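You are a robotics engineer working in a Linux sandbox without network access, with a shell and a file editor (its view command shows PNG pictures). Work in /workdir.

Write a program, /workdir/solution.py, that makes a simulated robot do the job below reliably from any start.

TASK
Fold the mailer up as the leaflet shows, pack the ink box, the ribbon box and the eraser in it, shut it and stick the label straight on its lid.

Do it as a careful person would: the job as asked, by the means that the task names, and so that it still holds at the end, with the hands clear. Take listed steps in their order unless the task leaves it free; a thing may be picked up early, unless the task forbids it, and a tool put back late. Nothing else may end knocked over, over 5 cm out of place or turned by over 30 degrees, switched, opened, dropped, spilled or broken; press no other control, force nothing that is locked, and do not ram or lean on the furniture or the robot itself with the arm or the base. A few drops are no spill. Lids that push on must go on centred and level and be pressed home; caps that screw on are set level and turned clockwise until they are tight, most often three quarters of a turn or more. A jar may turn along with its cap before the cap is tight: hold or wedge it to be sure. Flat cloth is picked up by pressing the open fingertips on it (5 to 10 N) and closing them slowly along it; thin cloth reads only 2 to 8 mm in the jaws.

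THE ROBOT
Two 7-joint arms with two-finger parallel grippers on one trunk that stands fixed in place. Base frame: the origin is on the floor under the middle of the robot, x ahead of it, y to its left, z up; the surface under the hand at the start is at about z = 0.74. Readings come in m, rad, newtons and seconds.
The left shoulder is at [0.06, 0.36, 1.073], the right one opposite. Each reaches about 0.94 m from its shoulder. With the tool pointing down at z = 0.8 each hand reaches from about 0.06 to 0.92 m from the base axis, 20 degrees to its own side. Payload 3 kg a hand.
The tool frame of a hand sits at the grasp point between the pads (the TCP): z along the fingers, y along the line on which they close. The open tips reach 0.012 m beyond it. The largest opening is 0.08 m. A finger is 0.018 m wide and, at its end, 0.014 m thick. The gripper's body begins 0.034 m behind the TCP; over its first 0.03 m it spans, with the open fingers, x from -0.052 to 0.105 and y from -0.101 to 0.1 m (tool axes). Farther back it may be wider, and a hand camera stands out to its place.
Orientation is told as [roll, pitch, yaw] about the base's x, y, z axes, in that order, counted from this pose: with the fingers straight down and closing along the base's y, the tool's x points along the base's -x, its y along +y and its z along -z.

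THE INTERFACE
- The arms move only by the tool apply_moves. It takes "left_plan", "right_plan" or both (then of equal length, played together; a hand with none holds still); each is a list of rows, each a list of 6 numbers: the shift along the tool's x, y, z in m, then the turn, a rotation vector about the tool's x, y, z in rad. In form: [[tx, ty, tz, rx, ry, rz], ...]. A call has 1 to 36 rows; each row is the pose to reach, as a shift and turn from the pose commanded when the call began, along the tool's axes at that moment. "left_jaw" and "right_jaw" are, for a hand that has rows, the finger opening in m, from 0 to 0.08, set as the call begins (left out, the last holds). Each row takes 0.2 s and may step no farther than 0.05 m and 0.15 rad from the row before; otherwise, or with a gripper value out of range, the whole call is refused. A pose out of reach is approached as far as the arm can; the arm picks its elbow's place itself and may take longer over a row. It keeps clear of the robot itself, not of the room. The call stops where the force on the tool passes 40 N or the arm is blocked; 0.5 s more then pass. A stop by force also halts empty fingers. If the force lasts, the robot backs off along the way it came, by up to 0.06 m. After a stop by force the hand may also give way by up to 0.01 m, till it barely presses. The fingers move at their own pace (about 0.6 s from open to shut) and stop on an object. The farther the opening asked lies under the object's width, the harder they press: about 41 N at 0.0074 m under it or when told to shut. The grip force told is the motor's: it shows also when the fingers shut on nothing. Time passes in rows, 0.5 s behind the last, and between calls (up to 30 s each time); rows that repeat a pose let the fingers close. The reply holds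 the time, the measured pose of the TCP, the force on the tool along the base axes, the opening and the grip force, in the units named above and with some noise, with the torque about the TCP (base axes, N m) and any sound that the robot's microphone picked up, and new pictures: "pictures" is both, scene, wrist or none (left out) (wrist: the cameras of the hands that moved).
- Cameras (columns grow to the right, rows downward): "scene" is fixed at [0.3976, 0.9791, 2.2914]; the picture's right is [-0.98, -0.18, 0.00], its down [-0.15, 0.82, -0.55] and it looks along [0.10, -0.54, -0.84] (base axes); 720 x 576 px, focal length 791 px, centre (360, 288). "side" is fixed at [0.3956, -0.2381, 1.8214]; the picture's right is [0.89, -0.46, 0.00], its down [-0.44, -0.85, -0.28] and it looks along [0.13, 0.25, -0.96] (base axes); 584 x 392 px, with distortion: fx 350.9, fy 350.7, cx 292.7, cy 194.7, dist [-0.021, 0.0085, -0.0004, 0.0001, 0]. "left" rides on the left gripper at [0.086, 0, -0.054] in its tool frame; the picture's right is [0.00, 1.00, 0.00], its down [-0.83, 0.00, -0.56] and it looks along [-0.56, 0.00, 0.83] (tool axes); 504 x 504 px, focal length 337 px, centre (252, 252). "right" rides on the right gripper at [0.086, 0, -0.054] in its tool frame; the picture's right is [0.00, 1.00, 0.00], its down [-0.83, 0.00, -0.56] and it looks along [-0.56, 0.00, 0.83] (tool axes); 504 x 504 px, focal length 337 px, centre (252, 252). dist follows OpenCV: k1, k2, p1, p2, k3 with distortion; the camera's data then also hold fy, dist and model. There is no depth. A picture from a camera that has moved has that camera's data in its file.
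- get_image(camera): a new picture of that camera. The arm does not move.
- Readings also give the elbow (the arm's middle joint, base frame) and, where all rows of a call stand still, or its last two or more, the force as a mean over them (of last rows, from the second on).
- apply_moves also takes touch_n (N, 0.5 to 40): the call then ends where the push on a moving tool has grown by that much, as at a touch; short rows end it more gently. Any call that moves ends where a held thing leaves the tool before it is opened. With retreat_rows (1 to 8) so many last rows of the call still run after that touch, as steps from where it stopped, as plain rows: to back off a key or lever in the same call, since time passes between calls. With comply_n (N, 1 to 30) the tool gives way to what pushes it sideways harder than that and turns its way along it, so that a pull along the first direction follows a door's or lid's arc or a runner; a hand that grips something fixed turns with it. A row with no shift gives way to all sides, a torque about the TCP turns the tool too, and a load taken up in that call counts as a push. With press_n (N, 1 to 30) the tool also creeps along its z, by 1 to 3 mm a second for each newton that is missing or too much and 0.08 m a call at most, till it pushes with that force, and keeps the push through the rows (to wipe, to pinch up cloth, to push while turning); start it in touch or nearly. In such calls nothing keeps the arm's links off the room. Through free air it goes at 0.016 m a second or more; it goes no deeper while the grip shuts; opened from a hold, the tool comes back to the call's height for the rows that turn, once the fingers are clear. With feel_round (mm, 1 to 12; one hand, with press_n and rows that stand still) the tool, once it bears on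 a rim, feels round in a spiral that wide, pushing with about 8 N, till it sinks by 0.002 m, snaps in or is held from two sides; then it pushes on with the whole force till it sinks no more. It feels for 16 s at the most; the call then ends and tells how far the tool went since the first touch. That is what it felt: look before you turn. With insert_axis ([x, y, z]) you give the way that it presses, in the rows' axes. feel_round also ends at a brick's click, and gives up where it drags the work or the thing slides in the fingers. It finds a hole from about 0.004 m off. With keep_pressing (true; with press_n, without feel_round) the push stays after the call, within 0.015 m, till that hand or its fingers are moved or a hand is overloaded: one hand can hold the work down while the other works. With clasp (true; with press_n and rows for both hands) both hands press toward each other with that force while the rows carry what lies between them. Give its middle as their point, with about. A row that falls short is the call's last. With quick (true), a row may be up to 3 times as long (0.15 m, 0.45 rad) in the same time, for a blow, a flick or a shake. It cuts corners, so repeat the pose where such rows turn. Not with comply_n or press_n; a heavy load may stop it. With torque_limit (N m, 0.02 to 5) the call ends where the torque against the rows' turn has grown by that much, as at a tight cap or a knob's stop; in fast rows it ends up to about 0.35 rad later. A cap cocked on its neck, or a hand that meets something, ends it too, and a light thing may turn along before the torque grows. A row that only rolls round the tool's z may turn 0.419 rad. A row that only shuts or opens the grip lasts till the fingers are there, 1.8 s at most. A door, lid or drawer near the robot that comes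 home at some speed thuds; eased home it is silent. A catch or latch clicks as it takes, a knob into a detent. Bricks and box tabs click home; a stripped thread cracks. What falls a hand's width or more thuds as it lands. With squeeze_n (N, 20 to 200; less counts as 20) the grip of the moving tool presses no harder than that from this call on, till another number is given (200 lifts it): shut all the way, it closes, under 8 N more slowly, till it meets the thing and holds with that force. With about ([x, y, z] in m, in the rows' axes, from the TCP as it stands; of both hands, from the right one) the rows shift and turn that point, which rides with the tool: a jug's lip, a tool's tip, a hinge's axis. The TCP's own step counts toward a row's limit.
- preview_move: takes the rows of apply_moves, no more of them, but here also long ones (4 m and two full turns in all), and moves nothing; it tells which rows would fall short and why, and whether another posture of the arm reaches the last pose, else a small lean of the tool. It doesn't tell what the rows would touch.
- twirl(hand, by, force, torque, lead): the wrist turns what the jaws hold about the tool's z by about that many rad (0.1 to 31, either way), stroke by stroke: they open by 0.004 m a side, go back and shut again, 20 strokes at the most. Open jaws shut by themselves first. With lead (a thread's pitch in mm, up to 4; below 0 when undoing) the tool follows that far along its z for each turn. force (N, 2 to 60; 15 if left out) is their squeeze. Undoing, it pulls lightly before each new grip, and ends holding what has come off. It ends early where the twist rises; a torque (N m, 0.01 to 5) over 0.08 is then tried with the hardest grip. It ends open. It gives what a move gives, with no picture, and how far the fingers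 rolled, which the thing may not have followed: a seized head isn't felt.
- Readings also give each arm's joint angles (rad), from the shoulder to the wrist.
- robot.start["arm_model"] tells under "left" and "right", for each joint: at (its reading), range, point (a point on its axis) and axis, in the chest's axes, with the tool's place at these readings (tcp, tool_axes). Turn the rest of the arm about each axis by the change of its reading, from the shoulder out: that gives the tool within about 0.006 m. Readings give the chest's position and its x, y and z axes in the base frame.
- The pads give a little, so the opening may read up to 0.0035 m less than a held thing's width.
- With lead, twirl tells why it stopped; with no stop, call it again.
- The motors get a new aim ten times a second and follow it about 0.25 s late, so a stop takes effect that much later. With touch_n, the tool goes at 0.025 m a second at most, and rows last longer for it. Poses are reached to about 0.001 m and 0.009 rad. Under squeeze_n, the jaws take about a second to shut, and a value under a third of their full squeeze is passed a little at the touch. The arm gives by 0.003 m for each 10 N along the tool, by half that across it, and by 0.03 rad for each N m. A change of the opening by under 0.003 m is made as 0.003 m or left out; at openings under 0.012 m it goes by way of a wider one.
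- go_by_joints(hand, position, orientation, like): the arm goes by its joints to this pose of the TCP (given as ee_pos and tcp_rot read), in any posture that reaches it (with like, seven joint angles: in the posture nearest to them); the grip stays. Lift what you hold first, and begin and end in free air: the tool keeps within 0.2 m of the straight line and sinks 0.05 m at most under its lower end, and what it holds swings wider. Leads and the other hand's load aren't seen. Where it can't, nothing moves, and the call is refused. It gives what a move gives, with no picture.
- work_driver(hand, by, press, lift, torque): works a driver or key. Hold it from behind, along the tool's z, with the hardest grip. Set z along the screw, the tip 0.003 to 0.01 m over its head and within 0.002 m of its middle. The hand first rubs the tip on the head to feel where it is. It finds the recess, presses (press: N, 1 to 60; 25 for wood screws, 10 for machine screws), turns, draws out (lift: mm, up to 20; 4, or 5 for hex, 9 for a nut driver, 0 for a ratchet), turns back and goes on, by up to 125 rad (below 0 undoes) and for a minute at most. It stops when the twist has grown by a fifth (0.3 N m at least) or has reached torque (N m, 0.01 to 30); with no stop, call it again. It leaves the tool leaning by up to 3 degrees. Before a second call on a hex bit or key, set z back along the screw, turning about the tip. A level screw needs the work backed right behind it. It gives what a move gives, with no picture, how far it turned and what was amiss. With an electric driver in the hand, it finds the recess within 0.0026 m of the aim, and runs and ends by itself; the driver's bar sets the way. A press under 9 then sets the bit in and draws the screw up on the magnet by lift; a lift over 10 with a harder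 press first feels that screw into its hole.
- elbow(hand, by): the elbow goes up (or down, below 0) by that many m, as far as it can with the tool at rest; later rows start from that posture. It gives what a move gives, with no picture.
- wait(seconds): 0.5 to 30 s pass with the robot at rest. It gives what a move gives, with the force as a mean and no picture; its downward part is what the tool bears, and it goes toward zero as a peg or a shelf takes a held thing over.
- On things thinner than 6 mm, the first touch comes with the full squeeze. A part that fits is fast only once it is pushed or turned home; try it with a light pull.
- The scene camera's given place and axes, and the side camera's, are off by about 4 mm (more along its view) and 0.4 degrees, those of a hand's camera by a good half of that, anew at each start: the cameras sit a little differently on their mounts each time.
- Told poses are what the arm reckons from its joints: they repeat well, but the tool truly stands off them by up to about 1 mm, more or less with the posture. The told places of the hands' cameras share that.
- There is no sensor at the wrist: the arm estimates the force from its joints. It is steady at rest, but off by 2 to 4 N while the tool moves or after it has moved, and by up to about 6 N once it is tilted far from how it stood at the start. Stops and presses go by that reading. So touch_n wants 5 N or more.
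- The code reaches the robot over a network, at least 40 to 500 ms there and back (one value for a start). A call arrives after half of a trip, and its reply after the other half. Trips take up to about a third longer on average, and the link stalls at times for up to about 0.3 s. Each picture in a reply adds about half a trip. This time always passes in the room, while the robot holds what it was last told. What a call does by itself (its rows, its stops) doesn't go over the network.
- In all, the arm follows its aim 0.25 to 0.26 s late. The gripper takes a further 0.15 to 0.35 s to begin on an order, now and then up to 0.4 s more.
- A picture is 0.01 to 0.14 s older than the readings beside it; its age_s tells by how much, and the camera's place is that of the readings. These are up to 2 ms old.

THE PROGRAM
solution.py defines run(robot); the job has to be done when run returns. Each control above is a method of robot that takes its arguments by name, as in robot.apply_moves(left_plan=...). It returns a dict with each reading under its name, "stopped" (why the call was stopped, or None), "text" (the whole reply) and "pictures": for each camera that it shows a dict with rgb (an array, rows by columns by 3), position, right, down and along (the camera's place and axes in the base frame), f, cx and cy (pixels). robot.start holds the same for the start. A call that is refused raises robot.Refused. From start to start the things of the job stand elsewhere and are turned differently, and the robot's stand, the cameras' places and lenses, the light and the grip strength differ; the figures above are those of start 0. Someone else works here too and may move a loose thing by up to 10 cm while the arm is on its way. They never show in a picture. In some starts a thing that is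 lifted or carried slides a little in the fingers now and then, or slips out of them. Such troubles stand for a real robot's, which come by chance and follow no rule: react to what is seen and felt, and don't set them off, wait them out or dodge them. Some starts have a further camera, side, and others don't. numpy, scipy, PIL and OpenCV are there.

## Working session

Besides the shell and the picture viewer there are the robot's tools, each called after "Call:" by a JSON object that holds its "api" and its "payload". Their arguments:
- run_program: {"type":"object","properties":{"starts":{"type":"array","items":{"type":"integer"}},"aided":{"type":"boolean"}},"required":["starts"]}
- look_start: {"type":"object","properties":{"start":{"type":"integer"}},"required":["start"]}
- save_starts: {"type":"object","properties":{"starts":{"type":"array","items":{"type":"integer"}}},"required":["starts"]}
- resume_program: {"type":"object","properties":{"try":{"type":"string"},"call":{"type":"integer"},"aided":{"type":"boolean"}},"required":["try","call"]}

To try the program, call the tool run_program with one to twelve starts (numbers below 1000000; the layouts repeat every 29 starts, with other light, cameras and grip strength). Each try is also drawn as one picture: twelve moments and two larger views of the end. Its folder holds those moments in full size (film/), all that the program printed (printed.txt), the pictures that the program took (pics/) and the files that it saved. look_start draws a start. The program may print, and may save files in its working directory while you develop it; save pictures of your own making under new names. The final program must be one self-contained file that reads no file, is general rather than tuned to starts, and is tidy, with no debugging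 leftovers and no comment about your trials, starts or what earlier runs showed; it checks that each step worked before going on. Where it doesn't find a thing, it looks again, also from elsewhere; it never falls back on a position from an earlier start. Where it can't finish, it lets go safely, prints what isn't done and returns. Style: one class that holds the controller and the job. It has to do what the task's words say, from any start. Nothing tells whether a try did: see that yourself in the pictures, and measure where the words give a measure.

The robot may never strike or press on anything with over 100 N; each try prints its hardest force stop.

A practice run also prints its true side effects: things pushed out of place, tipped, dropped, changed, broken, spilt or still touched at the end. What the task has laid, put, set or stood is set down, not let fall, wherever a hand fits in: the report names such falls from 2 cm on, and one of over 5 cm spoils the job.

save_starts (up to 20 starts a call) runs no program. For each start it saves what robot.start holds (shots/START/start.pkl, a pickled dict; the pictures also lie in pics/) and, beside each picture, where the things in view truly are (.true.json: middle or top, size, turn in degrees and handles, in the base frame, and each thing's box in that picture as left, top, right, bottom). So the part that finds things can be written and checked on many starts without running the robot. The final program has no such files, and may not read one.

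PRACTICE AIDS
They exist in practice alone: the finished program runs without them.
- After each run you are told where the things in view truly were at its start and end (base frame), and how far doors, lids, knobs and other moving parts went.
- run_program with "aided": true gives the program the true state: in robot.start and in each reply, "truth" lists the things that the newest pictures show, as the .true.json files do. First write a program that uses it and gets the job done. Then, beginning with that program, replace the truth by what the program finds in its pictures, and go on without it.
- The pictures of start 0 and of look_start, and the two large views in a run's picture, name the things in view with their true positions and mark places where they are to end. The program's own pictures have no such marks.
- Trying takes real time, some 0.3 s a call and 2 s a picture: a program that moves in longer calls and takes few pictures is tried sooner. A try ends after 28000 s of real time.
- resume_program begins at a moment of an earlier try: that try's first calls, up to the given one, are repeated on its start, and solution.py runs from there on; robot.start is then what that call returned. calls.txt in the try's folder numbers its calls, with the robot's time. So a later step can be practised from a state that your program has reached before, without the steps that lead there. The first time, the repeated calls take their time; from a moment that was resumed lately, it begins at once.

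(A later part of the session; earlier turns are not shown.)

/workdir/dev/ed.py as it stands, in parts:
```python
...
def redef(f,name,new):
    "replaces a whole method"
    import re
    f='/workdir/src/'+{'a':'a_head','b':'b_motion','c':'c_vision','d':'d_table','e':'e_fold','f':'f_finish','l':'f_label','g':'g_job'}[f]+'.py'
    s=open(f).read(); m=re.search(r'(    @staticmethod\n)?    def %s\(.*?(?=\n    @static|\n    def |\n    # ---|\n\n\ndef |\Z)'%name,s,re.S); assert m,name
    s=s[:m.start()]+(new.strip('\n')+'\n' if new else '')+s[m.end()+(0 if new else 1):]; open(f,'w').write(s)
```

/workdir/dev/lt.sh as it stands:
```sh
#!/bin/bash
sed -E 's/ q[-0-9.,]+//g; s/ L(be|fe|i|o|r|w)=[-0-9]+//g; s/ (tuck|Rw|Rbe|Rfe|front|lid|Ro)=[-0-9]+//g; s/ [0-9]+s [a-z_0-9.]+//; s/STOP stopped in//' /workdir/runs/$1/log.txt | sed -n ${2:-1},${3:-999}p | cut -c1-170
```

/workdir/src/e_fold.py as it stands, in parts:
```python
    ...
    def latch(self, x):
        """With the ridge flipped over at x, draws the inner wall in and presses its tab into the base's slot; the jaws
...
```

Call:
{"api": "resume_program", "payload": {"try": "149_start384", "call": 336, "aided": true}}

```text
start 384: the program ran to its end; ended at 910 s after 64 calls; force stops 2, the hardest at 42 N; side effects: none; picture: runs/157_start384/film.png
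truly, at the start (base frame, m): mailer middle [0.363, 0.064, 0.741], turned -100.0 degrees; ink box middle [0.329, 0.321, 0.749], turned 30.0 degrees; mailer inside top [0.366, 0.064, 0.743], turned -100.0 degrees; ribbon box middle [0.566, 0.289, 0.748], turned -138.0 degrees; eraser middle [0.325, -0.27, 0.748], turned 105.0 degrees; label middle [0.449, -0.319, 0.799], turned -118.0 degrees; mailer left inner wall middle [0.395, 0.246, 0.741], turned to -0.0 degrees (shut 90.0, open 0.0); mailer left wall top middle [0.389, 0.216, 0.741], turned to -0.0 degrees (shut 90.0, open 0.0); mailer left back ear middle [0.46, 0.161, 0.741], turned to 0.0 degrees (shut 90.0, open 0.0); mailer left outer wall middle [0.384, 0.185, 0.741], turned to -0.0 degrees (shut 90.0, open 0.0); leaflet middle [0.835, -0.104, 0.873], turned -77.0 degrees; mailer left lid wing middle [0.537, 0.138, 0.741], turned to 0.0 degrees (shut 90.0, open 0.0); label feeder middle [0.482, -0.337, 0.775], turned -118.0 degrees; mailer left front ear middle [0.305, 0.189, 0.741], turned to -0.0 degrees (shut 90.0, open 0.0); mailer right lid wing middle [0.501, -0.064, 0.741], turned to 0.0 degrees (shut 90.0, open 0.0); mailer back wall middle [0.441, 0.05, 0.741], turned to -0.0 degrees (shut 90.0, open 0.0)
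truly, at the end (base frame, m): mailer middle [0.56, 0.06, 0.793], turned -81.0 degrees; ink box middle [0.43, 0.37, 0.749], turned 30.0 degrees; mailer inside top [0.559, 0.059, 0.797], turned -81.0 degrees; ribbon box middle [0.569, 0.29, 0.748], turned -138.0 degrees; eraser middle [0.4, -0.491, 0.748], turned 105.0 degrees; label middle [0.449, -0.319, 0.799], turned -118.0 degrees; mailer left back ear middle [0.516, 0.149, 0.827], turned to 77.2 degrees (shut 90.0, open 0.0); mailer right back ear middle [0.544, -0.034, 0.826], turned to 89.5 degrees (shut 90.0, open 0.0); mailer right lid wing middle [0.479, -0.056, 0.824], turned to -0.6 degrees (shut 90.0, open 0.0); mailer left lid wing middle [0.45, 0.147, 0.821], turned to 7.0 degrees (shut 90.0, open 0.0); mailer back wall middle [0.532, 0.055, 0.849], turned to 81.6 degrees (shut 90.0, open 0.0); mailer left outer wall middle [0.541, 0.18, 0.793], turned to 0.9 degrees (shut 90.0, open 0.0); mailer left wall top middle [0.536, 0.212, 0.793], turned to 0.0 degrees (shut 90.0, open 0.0); mailer left inner wall middle [0.531, 0.242, 0.793], turned to 0.6 degrees (shut 90.0, open 0.0); mailer right outer wall middle [0.546, -0.037, 0.793], turned to 89.8 degrees (shut 90.0, open 0.0); mailer right wall top middle [0.516, -0.038, 0.793], turned to 70.6 degrees (shut 90.0, open 0.0)
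truly, parts that move: mailer left inner wall turns from 90 (shut) to 0 (open) degrees: -0 at the start, -0 to 0.6 on the way, 0.6 at the end; mailer left wall top turns from 90 (shut) to 0 (open) degrees: -0 at the start, -0.4 to -0 on the way, 0 at the end; mailer left back ear turns from 90 (shut) to 0 (open) degrees: 0 at the start, 0 to 77.3 on the way, 77.2 at the end; mailer left outer wall turns from 90 (shut) to 0 (open) degrees: -0 at the start, -0 to 0.9 on the way, 0.9 at the end; mailer left lid wing turns from 90 (shut) to 0 (open) degrees: 0 at the start, 0 to 7 on the way, 7 at the end; mailer left front ear turns from 90 (shut) to 0 (open) degrees: -0 at the start, -0 to 76 on the way, 76 at the end; mailer right lid wing turns from 90 (shut) to 0 (open) degrees: 0 at the start, -8.2 to 0 on the way, -0.6 at the end; mailer back wall turns from 90 (shut) to 0 (open) degrees: -0 at the start, -0 to 81.9 on the way, 81.6 at the end
trouble: test
trouble: the mailer is not where it was seen
trouble: the front wall was not caught
trouble: the mailer does not look as it should
FAILED roll_sides() the mailer does not look as it should
```

```bash
cd /workdir; cut -c1-150 runs/157_start384/marks.txt | tail -n +5; dev/lt.sh 157_start384 17 44 | cut -c1-96
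```

```text
[43] 878s inspect 0.05 lid=103 tuck=-65 front=66 back=61 Ro=122 Rr=105 Ri=104 |  M(19,103,53 y-11 t90) back=82 Lbe=77 Lw=7 lid=44 Rbe=90 Ro=90 Rr=71
[48] 886s inspect 0.15 lid=77 tuck=-61 front=11 back=83 Ro=74 Rr=88 Ri=92 |  M(-30,43,53 y21 t90) back=82 Lbe=77 Lo=1 Lw=7 Rbe=90 Ro=90 Rr=71
[53] 894s inspect 0.19 lid=85 tuck=-76 front=34 back=65 Ro=63 Rr=84 Ri=92 |  M(-5,62,53 y5 t90) back=82 Lbe=77 Lo=1 Lw=7 Rbe=90 Ro=90 Rr=71
[58] 901s inspect 0.16 lid=75 tuck=-54 front=33 back=72 Ro=69 Rr=88 Ri=92 |  M(-11,64,53 y5 t90) back=82 Lbe=77 Lo=1 Lw=7 Rbe=90 Ro=90 Rr=71
[61] 905s inspect 0.16 lid=81 tuck=-46 front=32 back=62 Ro=71 Rr=88 Ri=92 |  M(-12,67,53 y8 t90) back=82 Lbe=77 Lo=1 Lw=7 Rbe=90 Ro=90 Rr=71
[64] 910s inspect 0.15 lid=84 tuck=-42 front=37 back=58 Ro=77 Rr=88 Ri=92 |  M(-11,69,53 y8 t90) back=82 Lbe=77 Lo=1 Lw=7 Rbe=90 Ro=90 Rr=71
[64] 910s fail  M(-11,69,53 y8 t90) back=82 Lbe=77 Lo=1 Lw=7 Rbe=90 Ro=90 Rr=71
[16] R(89.3,-34.7,83.3) F(-0,-1,6) o29.7g0 M(-3,18,36 y1 t43) back=81 Ri=104 Rr=75  row 2 (right
[17] R(88.6,-34.1,83.5) F(0,-1,6) o49.8g0 M(-3,17,36 y1 t41) back=81 Ri=104 Rr=75
[18] R(90.0,-12.2,151.9) F(-0,-0,2) o49.8g0 M(-3,4,13 y1 t12) back=81 Ri=106 Rr=73 MOVED mailer 
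[19] R(143.3,42.1,244.2) F(0,-1,1) o79.8g0 M(-5,6,1 y1 t0) back=81 Ri=106 Rr=73
[20] R(143.4,41.9,243.9) F(0,-1,1) o79.8g0 M(-5,6,1 y1 t0) back=81 Ri=106 Rr=73
[21] L(-144.6,39.4,245.7) F(-3,1,2) o79.8g0 M(-5,6,1 y1 t0) Ri=106 Rr=73
[22] L(-144.9,39.6,245.8) F(-2,1,2) o79.8g0 M(-5,6,1 y1 t0) Ri=106 Rr=73
[23] L(-144.9,39.6,245.7) F(-2,1,2) o79.8g0 R(143.3,41.9,243.9) F(1,-1,1) o79.8g0 M(-5,6,1 y1 t0
[24] L(-135.5,39.3,245.8) F(-2,1,2) o79.8g0 R(152.6,33.7,243.9) F(1,-1,1) o79.8g0 M(3,1,1 y-0 t0
[25] R(215.2,-21.9,190.1) F(0,-0,-0) o3.4g0 M(3,1,1 y-0 t0) Ri=106 Rr=73
[26] R(214.5,-22.3,110.2) F(0,-0,0) o3.4g0 M(3,1,1 y-0 t0) Ri=106 Rr=73
[27] L(-73.5,-45.3,195.8) F(-1,1,-1) o69.7g0 M(3,1,1 y-0 t0) Ri=106 Rr=73
[28] L(-65.7,-46.8,110.7) F(-0,1,2) o69.7g0 M(7,72,2 y-2 t0) Ri=105 Rr=74 MOVED mailer [70.  9. 
[29] L(-66.4,-46.0,62.0) F(-2,1,1) o69.7g0 M(20,152,65 y-1 t102) back=81 Ri=108 Rr=71 MOVED mail
[30] L(-65.9,-45.9,23.5) F(-1,-1,1) o69.7g0 M(20,153,63 y-1 t101) back=82 Ri=108 Rr=71
[31] L(-66.1,-50.7,24.0) F(-0,0,-0) o0.0g32 M(20,164,53 y-1 t90) Ri=108 Rr=71 MOVED mailer [ 11.
[32] L(-66.1,-50.7,24.0) F(-0,0,-0) o19.9g0 M(20,164,53 y-1 t90) Ri=108 Rr=71
[33] L(-73.2,-51.3,93.8) F(0,-0,-0) o19.9g0 M(20,164,53 y-1 t90) back=82 Ri=108 Rr=71
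[34] R(214.5,-22.4,110.3) F(0,-0,0) o22.4g0 M(20,164,53 y-1 t90) back=82 Ri=108 Rr=71
[35] R(214.5,-21.8,180.0) F(1,-1,-0) o22.4g0 M(20,164,53 y-1 t90) back=82 Rr=71
[36] L(-143.5,39.9,245.6) F(-2,0,-1) o79.5g0 M(20,164,53 y-1 t90) back=82 Ri=108 Rr=71
[37] L(-299.2,192.1,338.6) F(0,-1,1) o79.5g0 M(20,164,53 y-1 t90) back=82 Ri=108 Rr=71
[38] L(-299.9,191.1,339.8) F(1,-2,-2) o79.5g0 M(20,164,53 y-1 t90) back=82 Ri=108 Rr=71
[39] L(-144.6,39.7,246.2) F(-2,-0,-0) o79.5g0 M(20,164,53 y-1 t90) back=82 Ri=108 Rr=71
[40] L(-144.7,39.8,246.3) F(-2,-0,-1) o79.5g0 M(20,164,53 y-1 t90) back=82 Ri=108 Rr=71
[41] R(144.6,41.1,245.2) F(1,-0,0) o80.1g0 M(20,164,53 y-1 t90) back=82 Ri=108 Rr=71
[42] R(144.5,41.0,245.1) F(1,-1,-0) o80.1g0 M(20,164,53 y-1 t90) back=82 Ri=108 Rr=71
[43] L(-144.7,39.7,246.3) F(-1,-1,1) o79.5g0 R(144.5,41.0,245.1) F(1,-1,-0) o80.1g0 M(20,164,53 
```

```bash
cd /workdir; ls; ls dev | head -80; diff src/e_fold.py src_149/e_fold.py; diff src/a_head.py src_149/a_head.py; for f in b_motion c_vision d_table f_finish f_label g_job; do diff src/$f.py src_149/$f.py; done
```

```text
__pycache__
dev
pics
runs
shots
solution.py
src
src_119
src_120
src_128
src_129
src_133
src_144
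src_147
src_149
start0
tmp
L.sh
__pycache__
arms.py
chk.py
cols.py
dry.py
e1.py
ed.py
final.sh
final_119.py
final_120.py
final_132.py
final_142.py
final_144.py
final_147.py
final_149.py
fk.py
ik.py
land.py
last.sh
layouts.py
lc.sh
lg.sh
lib.py
lt.sh
mk.sh
model.py
mont.py
n1.py
n2.py
n3.py
n4.py
n5.py
n6.py
n7.py
n8.py
n8b.py
pl.py
plan_sim.py
post.py
probe.py
rect.py
steps.py
stub.py
t1.py
t2.py
t3.py
t4.py
t5.py
tops.py
v372.py
vt.py
wrap.py
101c101
<                 doubt = 0.3 * sum(abs(angle - expected.get(hinge, angle)) for hinge, angle in rival.items())
---
>                 doubt = 0.3 * sum(abs(angle - expected[hinge]) for hinge, angle in rival.items())
324,329d323
<     def prop_back(self, *way):
<         """The other hand goes round by this way and pushes the back wall upright."""
<         self.fly(self.other, *way, pose([-230, 140, 130], hand(120, 15)), pose([-85, 160, 85], hand(90, 35)),
<                  pose([-85, 115, 46], hand(90, 35)), jaw=80, rest=0)
<         self.go(self.other, pose([-85, 62, 46], hand(90, 35)), step=6, rest=2)
< 
331c325
<         """The main hand keeps the mailer down while the other one leaves the front wall for the back wall."""
---
>         """The main hand keeps the mailer down while the other one goes round and pushes the back wall upright."""
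335,336c329,332
<         self.prop_back(pose([-66, -47, 75], hand(180)), pose([-120, -50, 90], hand(180)),
<                        pose([-230, 0, 130], hand(170, 8)))
---
>         self.fly(self.other, pose([-66, -47, 75], hand(180)), pose([-120, -50, 90], hand(180)),
>                  pose([-230, 0, 130], hand(170, 8)), pose([-230, 140, 130], hand(120, 15)),
>                  pose([-85, 160, 85], hand(90, 35)), pose([-85, 115, 46], hand(90, 35)), jaw=80, rest=0)
>         self.go(self.other, pose([-85, 62, 46], hand(90, 35)), step=6, rest=2)
339,340c335
<         """With the ridge flipped over at x, draws the inner wall in and presses its tab into the base's slot; the jaws
<         ease off if it binds. At the first side the other hand drives the back wall on, as a slanting ear would jam."""
---
>         """With the ridge flipped over at x, draws the inner wall in and presses its tab into the base's slot."""
346,348c341
<             self.palm((x, z, 0), rest=3, jaw=13 if self.force(self.main)[2] > 23 else None)
<             if self.main == 'right' and 'click' not in self.reading['text']:
<                 self.nudge(self.other, (0, -2.5, 0), step=1.5, rest=2)
---
>             self.palm((x, z, 0), rest=3)
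352,353d344
<             if self.force(self.main)[2] > 28 and self.jaw[self.main] == 13:
<                 break
369,371c360,364
<     def roll_over(self, outer, ridge, inner):
<         """Rolls the main hand's side flap over the ears, from the angles that it has come to. Returns the ridge's x."""
<         side, tightest = self.main, self.placed(pose([225, -22, 43], hand(-90)))
---
>     def fold_side(self, side):
>         """Rolls a side flap over the ears and latches it, from as far as it has come."""
>         self.lead(side)
>         outer, ridge, inner = (self.angle[f'{side} {part}'] for part in ('outer', 'ridge', 'inner'))
>         tightest = self.placed(pose([225, -22, 43], hand(-90)))
380,409d372
<         if side == 'left':
<             self.palm((92, 66, 24), (91, 61, 22), (87, 60, 10), (84, 57, 0), (82, 54, 0), rest=2)
<             return 90
<         self.steady_back()
<         self.palm((85, 61.5, 21), (79, 60, 10), (72, 57, 0), (67, 54, 0), (68, 54, 0), rest=2)
<         return 72
< 
<     def regain_ridge(self):
<         """Puts the palm back on a ridge that is rolled over but was not pressed home, the wrist leaning away from the
<         lid till the fingers are astride. Returns the ridge's x."""
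<         def over(z, lean):
<             return self.astride(90, z, 0, (0, 0, -47), lean)
< 
<         self.withdraw(self.other)
<         self.approach(self.main, over(130, -28), height=230, jaw=30)
<         if self.go(self.main, over(80, -28), step=10, touch_n=8):
<             raise RuntimeError('the mailer is not where it was seen')
<         self.go(self.main, over(76, -28), jaw=12, rest=4)
<         self.go(self.main, over(66, -17), over(57, -6), step=2, turn=2, rest=2)
<         if self.main == 'right':
<             self.approach(self.other, pose([-230, 140, 130], hand(120, 15)), height=190)
<             self.prop_back()
<         return 90
< 
<     def fold_side(self, side):
<         """Rolls a side flap over the ears and latches it, from as far as it has come."""
<         self.lead(side)
<         outer, ridge, inner = (self.angle[f'{side} {part}'] for part in ('outer', 'ridge', 'inner'))
<         rolled = outer > 80 and ridge > 55
<         self.latch(self.regain_ridge() if rolled else self.roll_over(outer, ridge, inner))
410a374,376
>             self.steady_back()
>             self.palm((85, 61.5, 21), (79, 60, 10), (72, 57, 0), (67, 54, 0), (68, 54, 0), rest=2)
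>             self.latch(72)
413,414c379,382
<             self.angle['lid'] = -28
<         elif not rolled:
---
>             self.angle.update({'front': 91.5, 'back': 90, 'lid': -28})
>         else:
>             self.palm((92, 66, 24), (91, 61, 22), (87, 60, 10), (84, 57, 0), (82, 54, 0), rest=2)
>             self.latch(90)
416d383
<         self.pressed.add(side)
421c388
<         latched, before = dict(zip(walls, (90, 88, 92))), {hinge: self.angle[hinge] for hinge in ('front', 'back')}
---
>         latched = dict(zip(walls, (90, 88, 92)))
423,425c390
<         rivals = [{**before, **dict(zip(walls, angles))} for angles in sprung]
<         self.angle.update({'front': 91.5, 'back': 90} if self.pressed else {'front': 88, 'back': 83})
<         if self.inspect(latched, ['lid', 'tuck'] + ['front', 'back'] * (not self.pressed), rivals) > 20:
---
>         if self.inspect(latched, ['lid', 'tuck'], [dict(zip(walls, angles)) for angles in sprung]) > 20:
427,430c392,394
<             self.pressed.discard(side)
<         else:
<             self.angle.update({**latched, f'{side} front ear': 90, f'{side} back ear': 90})
<         return side in self.pressed
---
>             return False
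>         self.angle.update({**latched, 'front': 91.5, 'back': 90, f'{side} front ear': 90, f'{side} back ear': 90})
>         return True
169c169
<         self.pressed, self.creased = set(), set()
---
>         self.creased = set()
```

```bash
cd /workdir; cp src/e_fold.py tmp/e_fold_experiment.py; sed -n 330,368p src/e_fold.py; cat dev/ed.py; cat dev/final.sh
```

```text
    def steady_back(self):
        """The main hand keeps the mailer down while the other one leaves the front wall for the back wall."""
        self.palm((92, 66, 24), (91, 62, 23), rest=2)
        self.go(self.other, pose([-66, -51.5, 24], hand(180, 8)), jaw=30, rest=4)
        self.go(self.other, pose([-66, -50, 40], hand(180)), pose([-66, -47, 63], hand(180)))
        self.prop_back(pose([-66, -47, 75], hand(180)), pose([-120, -50, 90], hand(180)),
                       pose([-230, 0, 130], hand(170, 8)))

    def latch(self, x):
        """With the ridge flipped over at x, draws the inner wall in and presses its tab into the base's slot; the jaws
        ease off if it binds. At the first side the other hand drives the back wall on, as a slanting ear would jam."""
        for dx, z, gap in ((-4, 61, 24), (-1, 64, 16), (0, 66, 12), (0, 66, 8)):
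            self.palm((x + dx, z, 0), jaw=gap, rest=3)
        if not self.holds(self.main, 9):
            raise RuntimeError('the side wall did not fold over the ears')
        for z in (60, 57, 55, 53, 51, 49.5):
            self.palm((x, z, 0), rest=3, jaw=13 if self.force(self.main)[2] > 23 else None)
            if self.main == 'right' and 'click' not in self.reading['text']:
                self.nudge(self.other, (0, -2.5, 0), step=1.5, rest=2)
            if 'click' in self.reading['text']:
                self.mark('click')
                break
            if self.force(self.main)[2] > 28 and self.jaw[self.main] == 13:
                break
        self.palm((x, 58, 0), jaw=30, rest=4)
        self.palm((x, 54, 0), rest=2)

    def tip_lid_back(self):
        """The other hand bends the lid backward, out of the wrists' way."""
        def finger(angle):
            y, z = polar(125, 90 - angle, -16)
            return pose([-60, 53 + y, 58 + z], hand(180))

        self.fly(self.other, pose([-85, 115, 46], hand(90, 35)), pose([-85, 160, 85], hand(90, 35)),
                 pose([-220, 140, 190], hand(130, 15)), pose([-200, -15, 190], hand(180)),
                 pose([-60, -15, 190], hand(180)), jaw=0)
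        self.go(self.other, *map(finger, range(-10, 71, 10)))
        self.fly(self.other, *map(finger, range(60, -1, -20)), pose([-160, 0, 190], hand(180)))

def sub(f,a,b,n=1):
    f='/workdir/src/'+{'a':'a_head','b':'b_motion','c':'c_vision','d':'d_table','e':'e_fold','f':'f_finish','l':'f_label','g':'g_job'}[f]+'.py'
    s=open(f).read(); assert s.count(a)>=1,(f,a); s=s.replace(a,b) if n==0 else s.replace(a,b,n); open(f,'w').write(s)
def redef(f,name,new):
    "replaces a whole method"
    import re
    f='/workdir/src/'+{'a':'a_head','b':'b_motion','c':'c_vision','d':'d_table','e':'e_fold','f':'f_finish','l':'f_label','g':'g_job'}[f]+'.py'
    s=open(f).read(); m=re.search(r'(    @staticmethod\n)?    def %s\(.*?(?=\n    @static|\n    def |\n    # ---|\n\n\ndef |\Z)'%name,s,re.S); assert m,name
    s=s[:m.start()]+(new.strip('\n')+'\n' if new else '')+s[m.end()+(0 if new else 1):]; open(f,'w').write(s)
#!/bin/bash
# builds the stripped, self-contained solution.py
cd /workdir; cat src/*.py | grep -v 'self\.mark(' > solution.py; python3 -m pyflakes solution.py 2>/dev/null; python3 -m py_compile solution.py; grep -n 'ab(' solution.py | grep -v 'rub_lab\|_label(' ; wc -l solution.py
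```

```bash
cd /workdir; python3 - <<'E'
import re
s=open('src/e_fold.py').read()
m=re.search(r'    def latch\(.*?(?=\n    def )',s,re.S)
open('tmp/latch.txt','w').write(m.group(0))
E
cp src_149/e_fold.py src_149/a_head.py src/; cat > dev/e1.py <<'E'
from ed import *
redef('e','latch',open('/workdir/tmp/latch.txt').read())
E
cd dev; python3 e1.py; cd ..; diff src/e_fold.py src_149/e_fold.py; dev/final.sh; awk 'length>120' solution.py; diff solution.py dev/final_149.py; python3 dev/chk.py 149
```

```text
335,336c335
<         """With the ridge flipped over at x, draws the inner wall in and presses its tab into the base's slot; the jaws
<         ease off if it binds. At the first side the other hand drives the back wall on, as a slanting ear would jam."""
---
>         """With the ridge flipped over at x, draws the inner wall in and presses its tab into the base's slot."""
342,344c341
<             self.palm((x, z, 0), rest=3, jaw=13 if self.force(self.main)[2] > 23 else None)
<             if self.main == 'right' and 'click' not in self.reading['text']:
<                 self.nudge(self.other, (0, -2.5, 0), step=1.5, rest=2)
---
>             self.palm((x, z, 0), rest=3)
347,348d343
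<                 break
<             if self.force(self.main)[2] > 28 and self.jaw[self.main] == 13:
1774 solution.py
1256,1257c1256
<         """With the ridge flipped over at x, draws the inner wall in and presses its tab into the base's slot; the jaws
<         ease off if it binds. At the first side the other hand drives the back wall on, as a slanting ear would jam."""
---
>         """With the ridge flipped over at x, draws the inner wall in and presses its tab into the base's slot."""
1263,1265c1262
<             self.palm((x, z, 0), rest=3, jaw=13 if self.force(self.main)[2] > 23 else None)
<             if self.main == 'right' and 'click' not in self.reading['text']:
<                 self.nudge(self.other, (0, -2.5, 0), step=1.5, rest=2)
---
>             self.palm((x, z, 0), rest=3)
1267,1268d1263
<                 break
<             if self.force(self.main)[2] > 28 and self.jaw[self.main] == 13:
```

View /workdir/tmp/a.png

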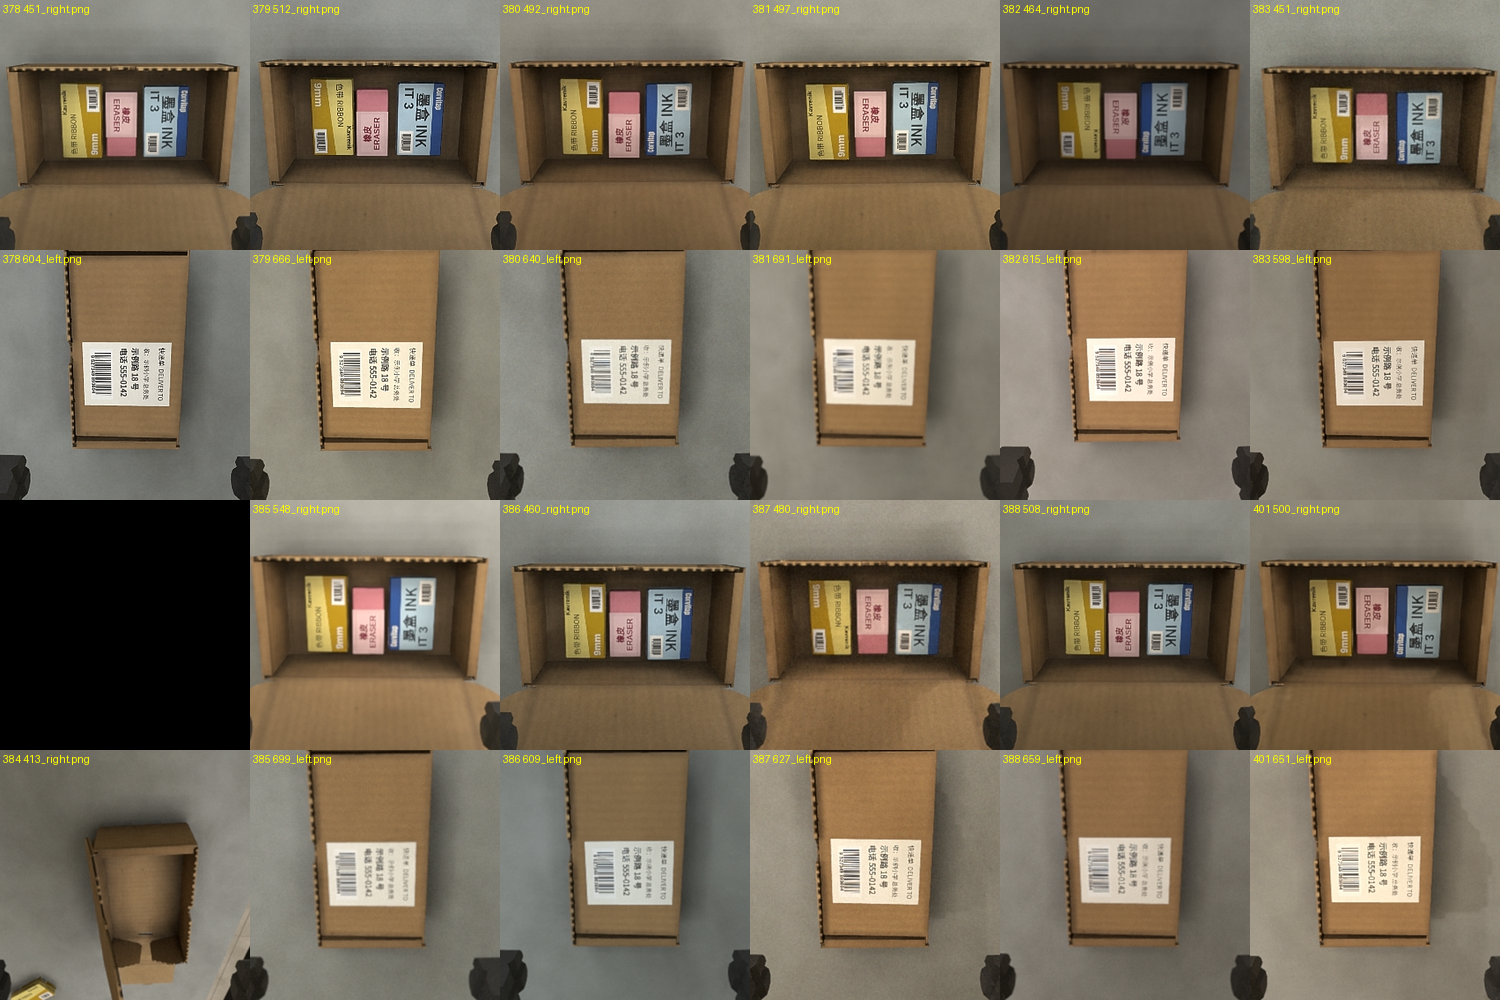

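```bash
cd /workdir; cp solution.py dev/final_158.py; cp -r src src_158
```

```text
(no output)
```

Call:
{"api": "run_program", "payload": {"starts": [413,389,390,391,392,393,394,395,396,397,398,399]}}

```text
start 413: the program ran to its end; ended at 1362 s after 620 calls; force stops 1, the hardest at 40 N; side effects: none; picture: runs/158_start413/film.png
truly, at the start (base frame, m): mailer middle [0.363, 0.064, 0.741], turned -100.0 degrees; ink box middle [0.329, 0.321, 0.749], turned 30.0 degrees; mailer inside top [0.366, 0.064, 0.743], turned -100.0 degrees; ribbon box middle [0.566, 0.289, 0.748], turned -138.0 degrees; eraser middle [0.325, -0.27, 0.748], turned 105.0 degrees; label middle [0.449, -0.319, 0.799], turned -118.0 degrees; mailer left inner wall middle [0.395, 0.246, 0.741], turned to -0.0 degrees (shut 90.0, open 0.0); leaflet middle [0.835, -0.104, 0.873], turned -77.0 degrees; mailer left wall top middle [0.389, 0.216, 0.741], turned to -0.0 degrees (shut 90.0, open 0.0); mailer right lid wing middle [0.501, -0.064, 0.741], turned to 0.0 degrees (shut 90.0, open 0.0); label feeder middle [0.482, -0.337, 0.775], turned -118.0 degrees; mailer left back ear middle [0.46, 0.161, 0.741], turned to 0.0 degrees (shut 90.0, open 0.0); mailer left lid wing middle [0.537, 0.138, 0.741], turned to 0.0 degrees (shut 90.0, open 0.0); mailer left outer wall middle [0.384, 0.185, 0.741], turned to -0.0 degrees (shut 90.0, open 0.0); mailer tuck flap middle [0.592, 0.024, 0.741], turned to -0.0 degrees (shut 90.0, open 0.0); mailer right back ear middle [0.42, -0.06, 0.741], turned to 0.0 degrees (shut 90.0, open 0.0)
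truly, at the end (base frame, m): mailer middle [0.394, 0.038, 0.741], turned -87.0 degrees; ink box middle [0.395, 0.079, 0.752], turned 4.0 degrees; mailer inside top [0.398, 0.038, 0.743], turned -87.0 degrees; ribbon box middle [0.397, -0.004, 0.751], turned -177.0 degrees; eraser middle [0.399, 0.037, 0.751], turned 3.0 degrees; label middle [0.394, 0.019, 0.798], turned -88.0 degrees; label feeder middle [0.482, -0.337, 0.775], turned -118.0 degrees; mailer left wall top middle [0.388, 0.128, 0.799], turned to 88.2 degrees (shut 90.0, open 0.0); mailer left back ear middle [0.417, 0.129, 0.768], turned to 89.4 degrees (shut 90.0, open 0.0); mailer left outer wall middle [0.388, 0.131, 0.77], turned to 89.5 degrees (shut 90.0, open 0.0); mailer left inner wall middle [0.389, 0.124, 0.771], turned to 91.1 degrees (shut 90.0, open 0.0); mailer left lid wing middle [0.39, 0.115, 0.776], turned to 103.2 degrees (shut 90.0, open 0.0); mailer right wall top middle [0.399, -0.052, 0.799], turned to 87.3 degrees (shut 90.0, open 0.0); mailer left front ear middle [0.359, 0.126, 0.769], turned to 89.4 degrees (shut 90.0, open 0.0); mailer right outer wall middle [0.399, -0.056, 0.77], turned to 89.5 degrees (shut 90.0, open 0.0); mailer right back ear middle [0.428, -0.051, 0.768], turned to 89.4 degrees (shut 90.0, open 0.0)
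truly, parts that move: mailer left inner wall turns from 90 (shut) to 0 (open) degrees: -0 at the start, -0 to 154.6 on the way, 91.1 at the end; mailer left wall top turns from 90 (shut) to 0 (open) degrees: -0 at the start, -1.6 to 90.4 on the way, 88.2 at the end; mailer right lid wing turns from 90 (shut) to 0 (open) degrees: 0 at the start, -0.4 to 172 on the way, 91.2 at the end; mailer left back ear turns from 90 (shut) to 0 (open) degrees: 0 at the start, -1.2 to 147.2 on the way, 89.4 at the end; mailer left lid wing turns from 90 (shut) to 0 (open) degrees: 0 at the start, 0 to 172 on the way, 103.2 at the end; mailer left outer wall turns from 90 (shut) to 0 (open) degrees: -0 at the start, -0 to 90.4 on the way, 89.5 at the end; mailer tuck flap turns from 90 (shut) to 0 (open) degrees: -0 at the start, -2.7 to 111.8 on the way, 88 at the end; mailer right back ear turns from 90 (shut) to 0 (open) degrees: 0 at the start, -1.2 to 143.5 on the way, 89.4 at the end
trouble: the ink box has slipped out
trouble: the ribbon box was not caught
done

start 389: the program ran to its end; ended at 1500 s after 635 calls; force stops 0; side effects: none; picture: runs/158_start389/film.png
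truly, at the start (base frame, m): mailer middle [0.553, 0.06, 0.741], turned 76.0 degrees; ink box middle [0.443, 0.409, 0.749], turned 161.0 degrees; mailer inside top [0.549, 0.061, 0.743], turned 76.0 degrees; ribbon box middle [0.489, 0.311, 0.748], turned -142.0 degrees; eraser middle [0.404, -0.229, 0.748], turned -19.0 degrees; label middle [0.5, -0.293, 0.799], turned -63.0 degrees; label feeder middle [0.533, -0.276, 0.775], turned -63.0 degrees; mailer left inner wall middle [0.508, -0.119, 0.741], turned to -0.0 degrees (shut 90.0, open 0.0); mailer left wall top middle [0.516, -0.089, 0.741], turned to -0.0 degrees (shut 90.0, open 0.0); mailer left outer wall middle [0.523, -0.058, 0.741], turned to -0.0 degrees (shut 90.0, open 0.0); mailer left front ear middle [0.602, -0.068, 0.741], turned to -0.0 degrees (shut 90.0, open 0.0); mailer left back ear middle [0.449, -0.03, 0.741], turned to 0.0 degrees (shut 90.0, open 0.0); mailer right inner wall middle [0.597, 0.239, 0.741], turned to -0.0 degrees (shut 90.0, open 0.0); mailer right back ear middle [0.504, 0.188, 0.741], turned to 0.0 degrees (shut 90.0, open 0.0); mailer right lid wing middle [0.423, 0.198, 0.741], turned to 0.0 degrees (shut 90.0, open 0.0); mailer right wall top middle [0.59, 0.209, 0.741], turned to -0.0 degrees (shut 90.0, open 0.0)
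truly, at the end (base frame, m): mailer middle [0.48, 0.107, 0.741], turned -85.0 degrees; ink box middle [0.48, 0.148, 0.752], turned -174.0 degrees; mailer inside top [0.484, 0.107, 0.743], turned -85.0 degrees; ribbon box middle [0.485, 0.065, 0.751], turned -175.0 degrees; eraser middle [0.487, 0.104, 0.751], turned 5.0 degrees; label middle [0.482, 0.085, 0.798], turned -85.0 degrees; label feeder middle [0.534, -0.276, 0.775], turned -63.0 degrees; mailer left wall top middle [0.472, 0.197, 0.799], turned to 87.4 degrees (shut 90.0, open 0.0); mailer left outer wall middle [0.472, 0.2, 0.77], turned to 89.5 degrees (shut 90.0, open 0.0); mailer left back ear middle [0.5, 0.199, 0.768], turned to 89.4 degrees (shut 90.0, open 0.0); mailer left inner wall middle [0.472, 0.193, 0.771], turned to 91.9 degrees (shut 90.0, open 0.0); mailer left front ear middle [0.443, 0.194, 0.769], turned to 89.4 degrees (shut 90.0, open 0.0); mailer left lid wing middle [0.474, 0.184, 0.776], turned to 103.2 degrees (shut 90.0, open 0.0)
truly, parts that move: mailer left inner wall turns from 90 (shut) to 0 (open) degrees: -0 at the start, -0 to 154.6 on the way, 91.9 at the end; mailer left wall top turns from 90 (shut) to 0 (open) degrees: -0 at the start, -1.6 to 89.7 on the way, 87.4 at the end; mailer left outer wall turns from 90 (shut) to 0 (open) degrees: -0 at the start, -0 to 90.5 on the way, 89.5 at the end; mailer left front ear turns from 90 (shut) to 0 (open) degrees: -0 at the start, -33.2 to 148.3 on the way, 89.4 at the end; mailer left back ear turns from 90 (shut) to 0 (open) degrees: 0 at the start, 0 to 147.9 on the way, 89.4 at the end; mailer right inner wall turns from 90 (shut) to 0 (open) degrees: -0 at the start, -0.1 to 154.5 on the way, 92.6 at the end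; mailer right back ear turns from 90 (shut) to 0 (open) degrees: 0 at the start, 0 to 146.8 on the way, 89.4 at the end; mailer right lid wing turns from 90 (shut) to 0 (open) degrees: 0 at the start, -0.6 to 172 on the way, 92.3 at the end
done

start 390: the program ran to its end; ended at 979 s after 424 calls; force stops 1, the hardest at 40 N; side effects: none; picture: runs/158_start390/film.png
truly, at the start (base frame, m): mailer middle [0.443, 0.005, 0.741], turned -114.0 degrees; ink box middle [0.408, 0.339, 0.749], turned -128.0 degrees; mailer inside top [0.447, 0.003, 0.743], turned -114.0 degrees; ribbon box middle [0.634, 0.24, 0.748], turned 126.0 degrees; eraser middle [0.56, -0.211, 0.748], turned 24.0 degrees; label middle [0.553, -0.317, 0.799], turned -121.0 degrees; label feeder middle [0.585, -0.336, 0.775], turned -121.0 degrees; mailer right lid wing middle [0.547, -0.154, 0.741], turned to 0.0 degrees (shut 90.0, open 0.0); mailer tuck flap middle [0.656, -0.09, 0.741], turned to -0.0 degrees (shut 90.0, open 0.0); mailer lid middle [0.588, -0.06, 0.741], turned to -0.0 degrees (shut 90.0, open 0.0); mailer right back ear middle [0.469, -0.13, 0.741], turned to 0.0 degrees (shut 90.0, open 0.0); mailer back wall middle [0.516, -0.028, 0.741], turned to -0.0 degrees (shut 90.0, open 0.0); mailer left inner wall middle [0.518, 0.174, 0.741], turned to -0.0 degrees (shut 90.0, open 0.0); mailer right outer wall middle [0.394, -0.107, 0.741], turned to -0.0 degrees (shut 90.0, open 0.0); mailer right wall top middle [0.381, -0.136, 0.741], turned to -0.0 degrees (shut 90.0, open 0.0); mailer right inner wall middle [0.368, -0.164, 0.741], turned to -0.0 degrees (shut 90.0, open 0.0)
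truly, at the end (base frame, m): mailer middle [0.462, 0.061, 0.789], turned -86.0 degrees; ink box middle [0.429, 0.398, 0.749], turned -128.0 degrees; mailer inside top [0.465, 0.061, 0.786], turned -86.0 degrees; ribbon box middle [0.638, 0.292, 0.748], turned 127.0 degrees; eraser middle [0.421, -0.291, 0.748], turned 23.0 degrees; label middle [0.553, -0.317, 0.799], turned -121.0 degrees; mailer right front ear middle [0.485, -0.027, 0.826], turned to 89.4 degrees (shut 90.0, open 0.0); mailer right wall top middle [0.523, -0.025, 0.809], turned to 88.6 degrees (shut 90.0, open 0.0); mailer left front ear middle [0.471, 0.154, 0.826], turned to 86.0 degrees (shut 90.0, open 0.0); mailer left inner wall middle [0.507, 0.166, 0.808], turned to 73.4 degrees (shut 90.0, open 0.0); mailer left wall top middle [0.498, 0.193, 0.806], turned to 46.0 degrees (shut 90.0, open 0.0); mailer right outer wall middle [0.496, -0.03, 0.799], turned to 89.5 degrees (shut 90.0, open 0.0); mailer right inner wall middle [0.496, -0.023, 0.799], turned to 90.7 degrees (shut 90.0, open 0.0); mailer front wall middle [0.471, 0.062, 0.848], turned to 89.6 degrees (shut 90.0, open 0.0); mailer left outer wall middle [0.475, 0.174, 0.797], turned to 51.1 degrees (shut 90.0, open 0.0); mailer right back ear middle [0.505, -0.026, 0.771], turned to 89.4 degrees (shut 90.0, open 0.0)
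truly, parts that move: mailer right lid wing turns from 90 (shut) to 0 (open) degrees: 0 at the start, -0.5 to 0 on the way, -0.5 at the end; mailer tuck flap turns from 90 (shut) to 0 (open) degrees: -0 at the start, -2.6 to 8.8 on the way, -1.5 at the end; mailer lid turns from 90 (shut) to 0 (open) degrees: -0 at the start, -58.1 to 35 on the way, -27.7 at the end; mailer right back ear turns from 90 (shut) to 0 (open) degrees: 0 at the start, -1 to 148.5 on the way, 89.4 at the end; mailer back wall turns from 90 (shut) to 0 (open) degrees: -0 at the start, -0 to 91.3 on the way, 88.1 at the end; mailer left inner wall turns from 90 (shut) to 0 (open) degrees: -0 at the start, -0 to 154.5 on the way, 73.4 at the end; mailer right outer wall turns from 90 (shut) to 0 (open) degrees: -0 at the start, -0 to 90.5 on the way, 89.5 at the end; mailer right wall top turns from 90 (shut) to 0 (open) degrees: -0 at the start, -1.5 to 90.6 on the way, 88.6 at the end
trouble: the mailer does not look as it should
trouble: the mailer does not look as it should
not done: roll sides, pack items, shut lid, stick label

start 391: the program ran to its end; ended at 1483 s after 673 calls; force stops 1, the hardest at 40 N; side effects: none; picture: runs/158_start391/film.png
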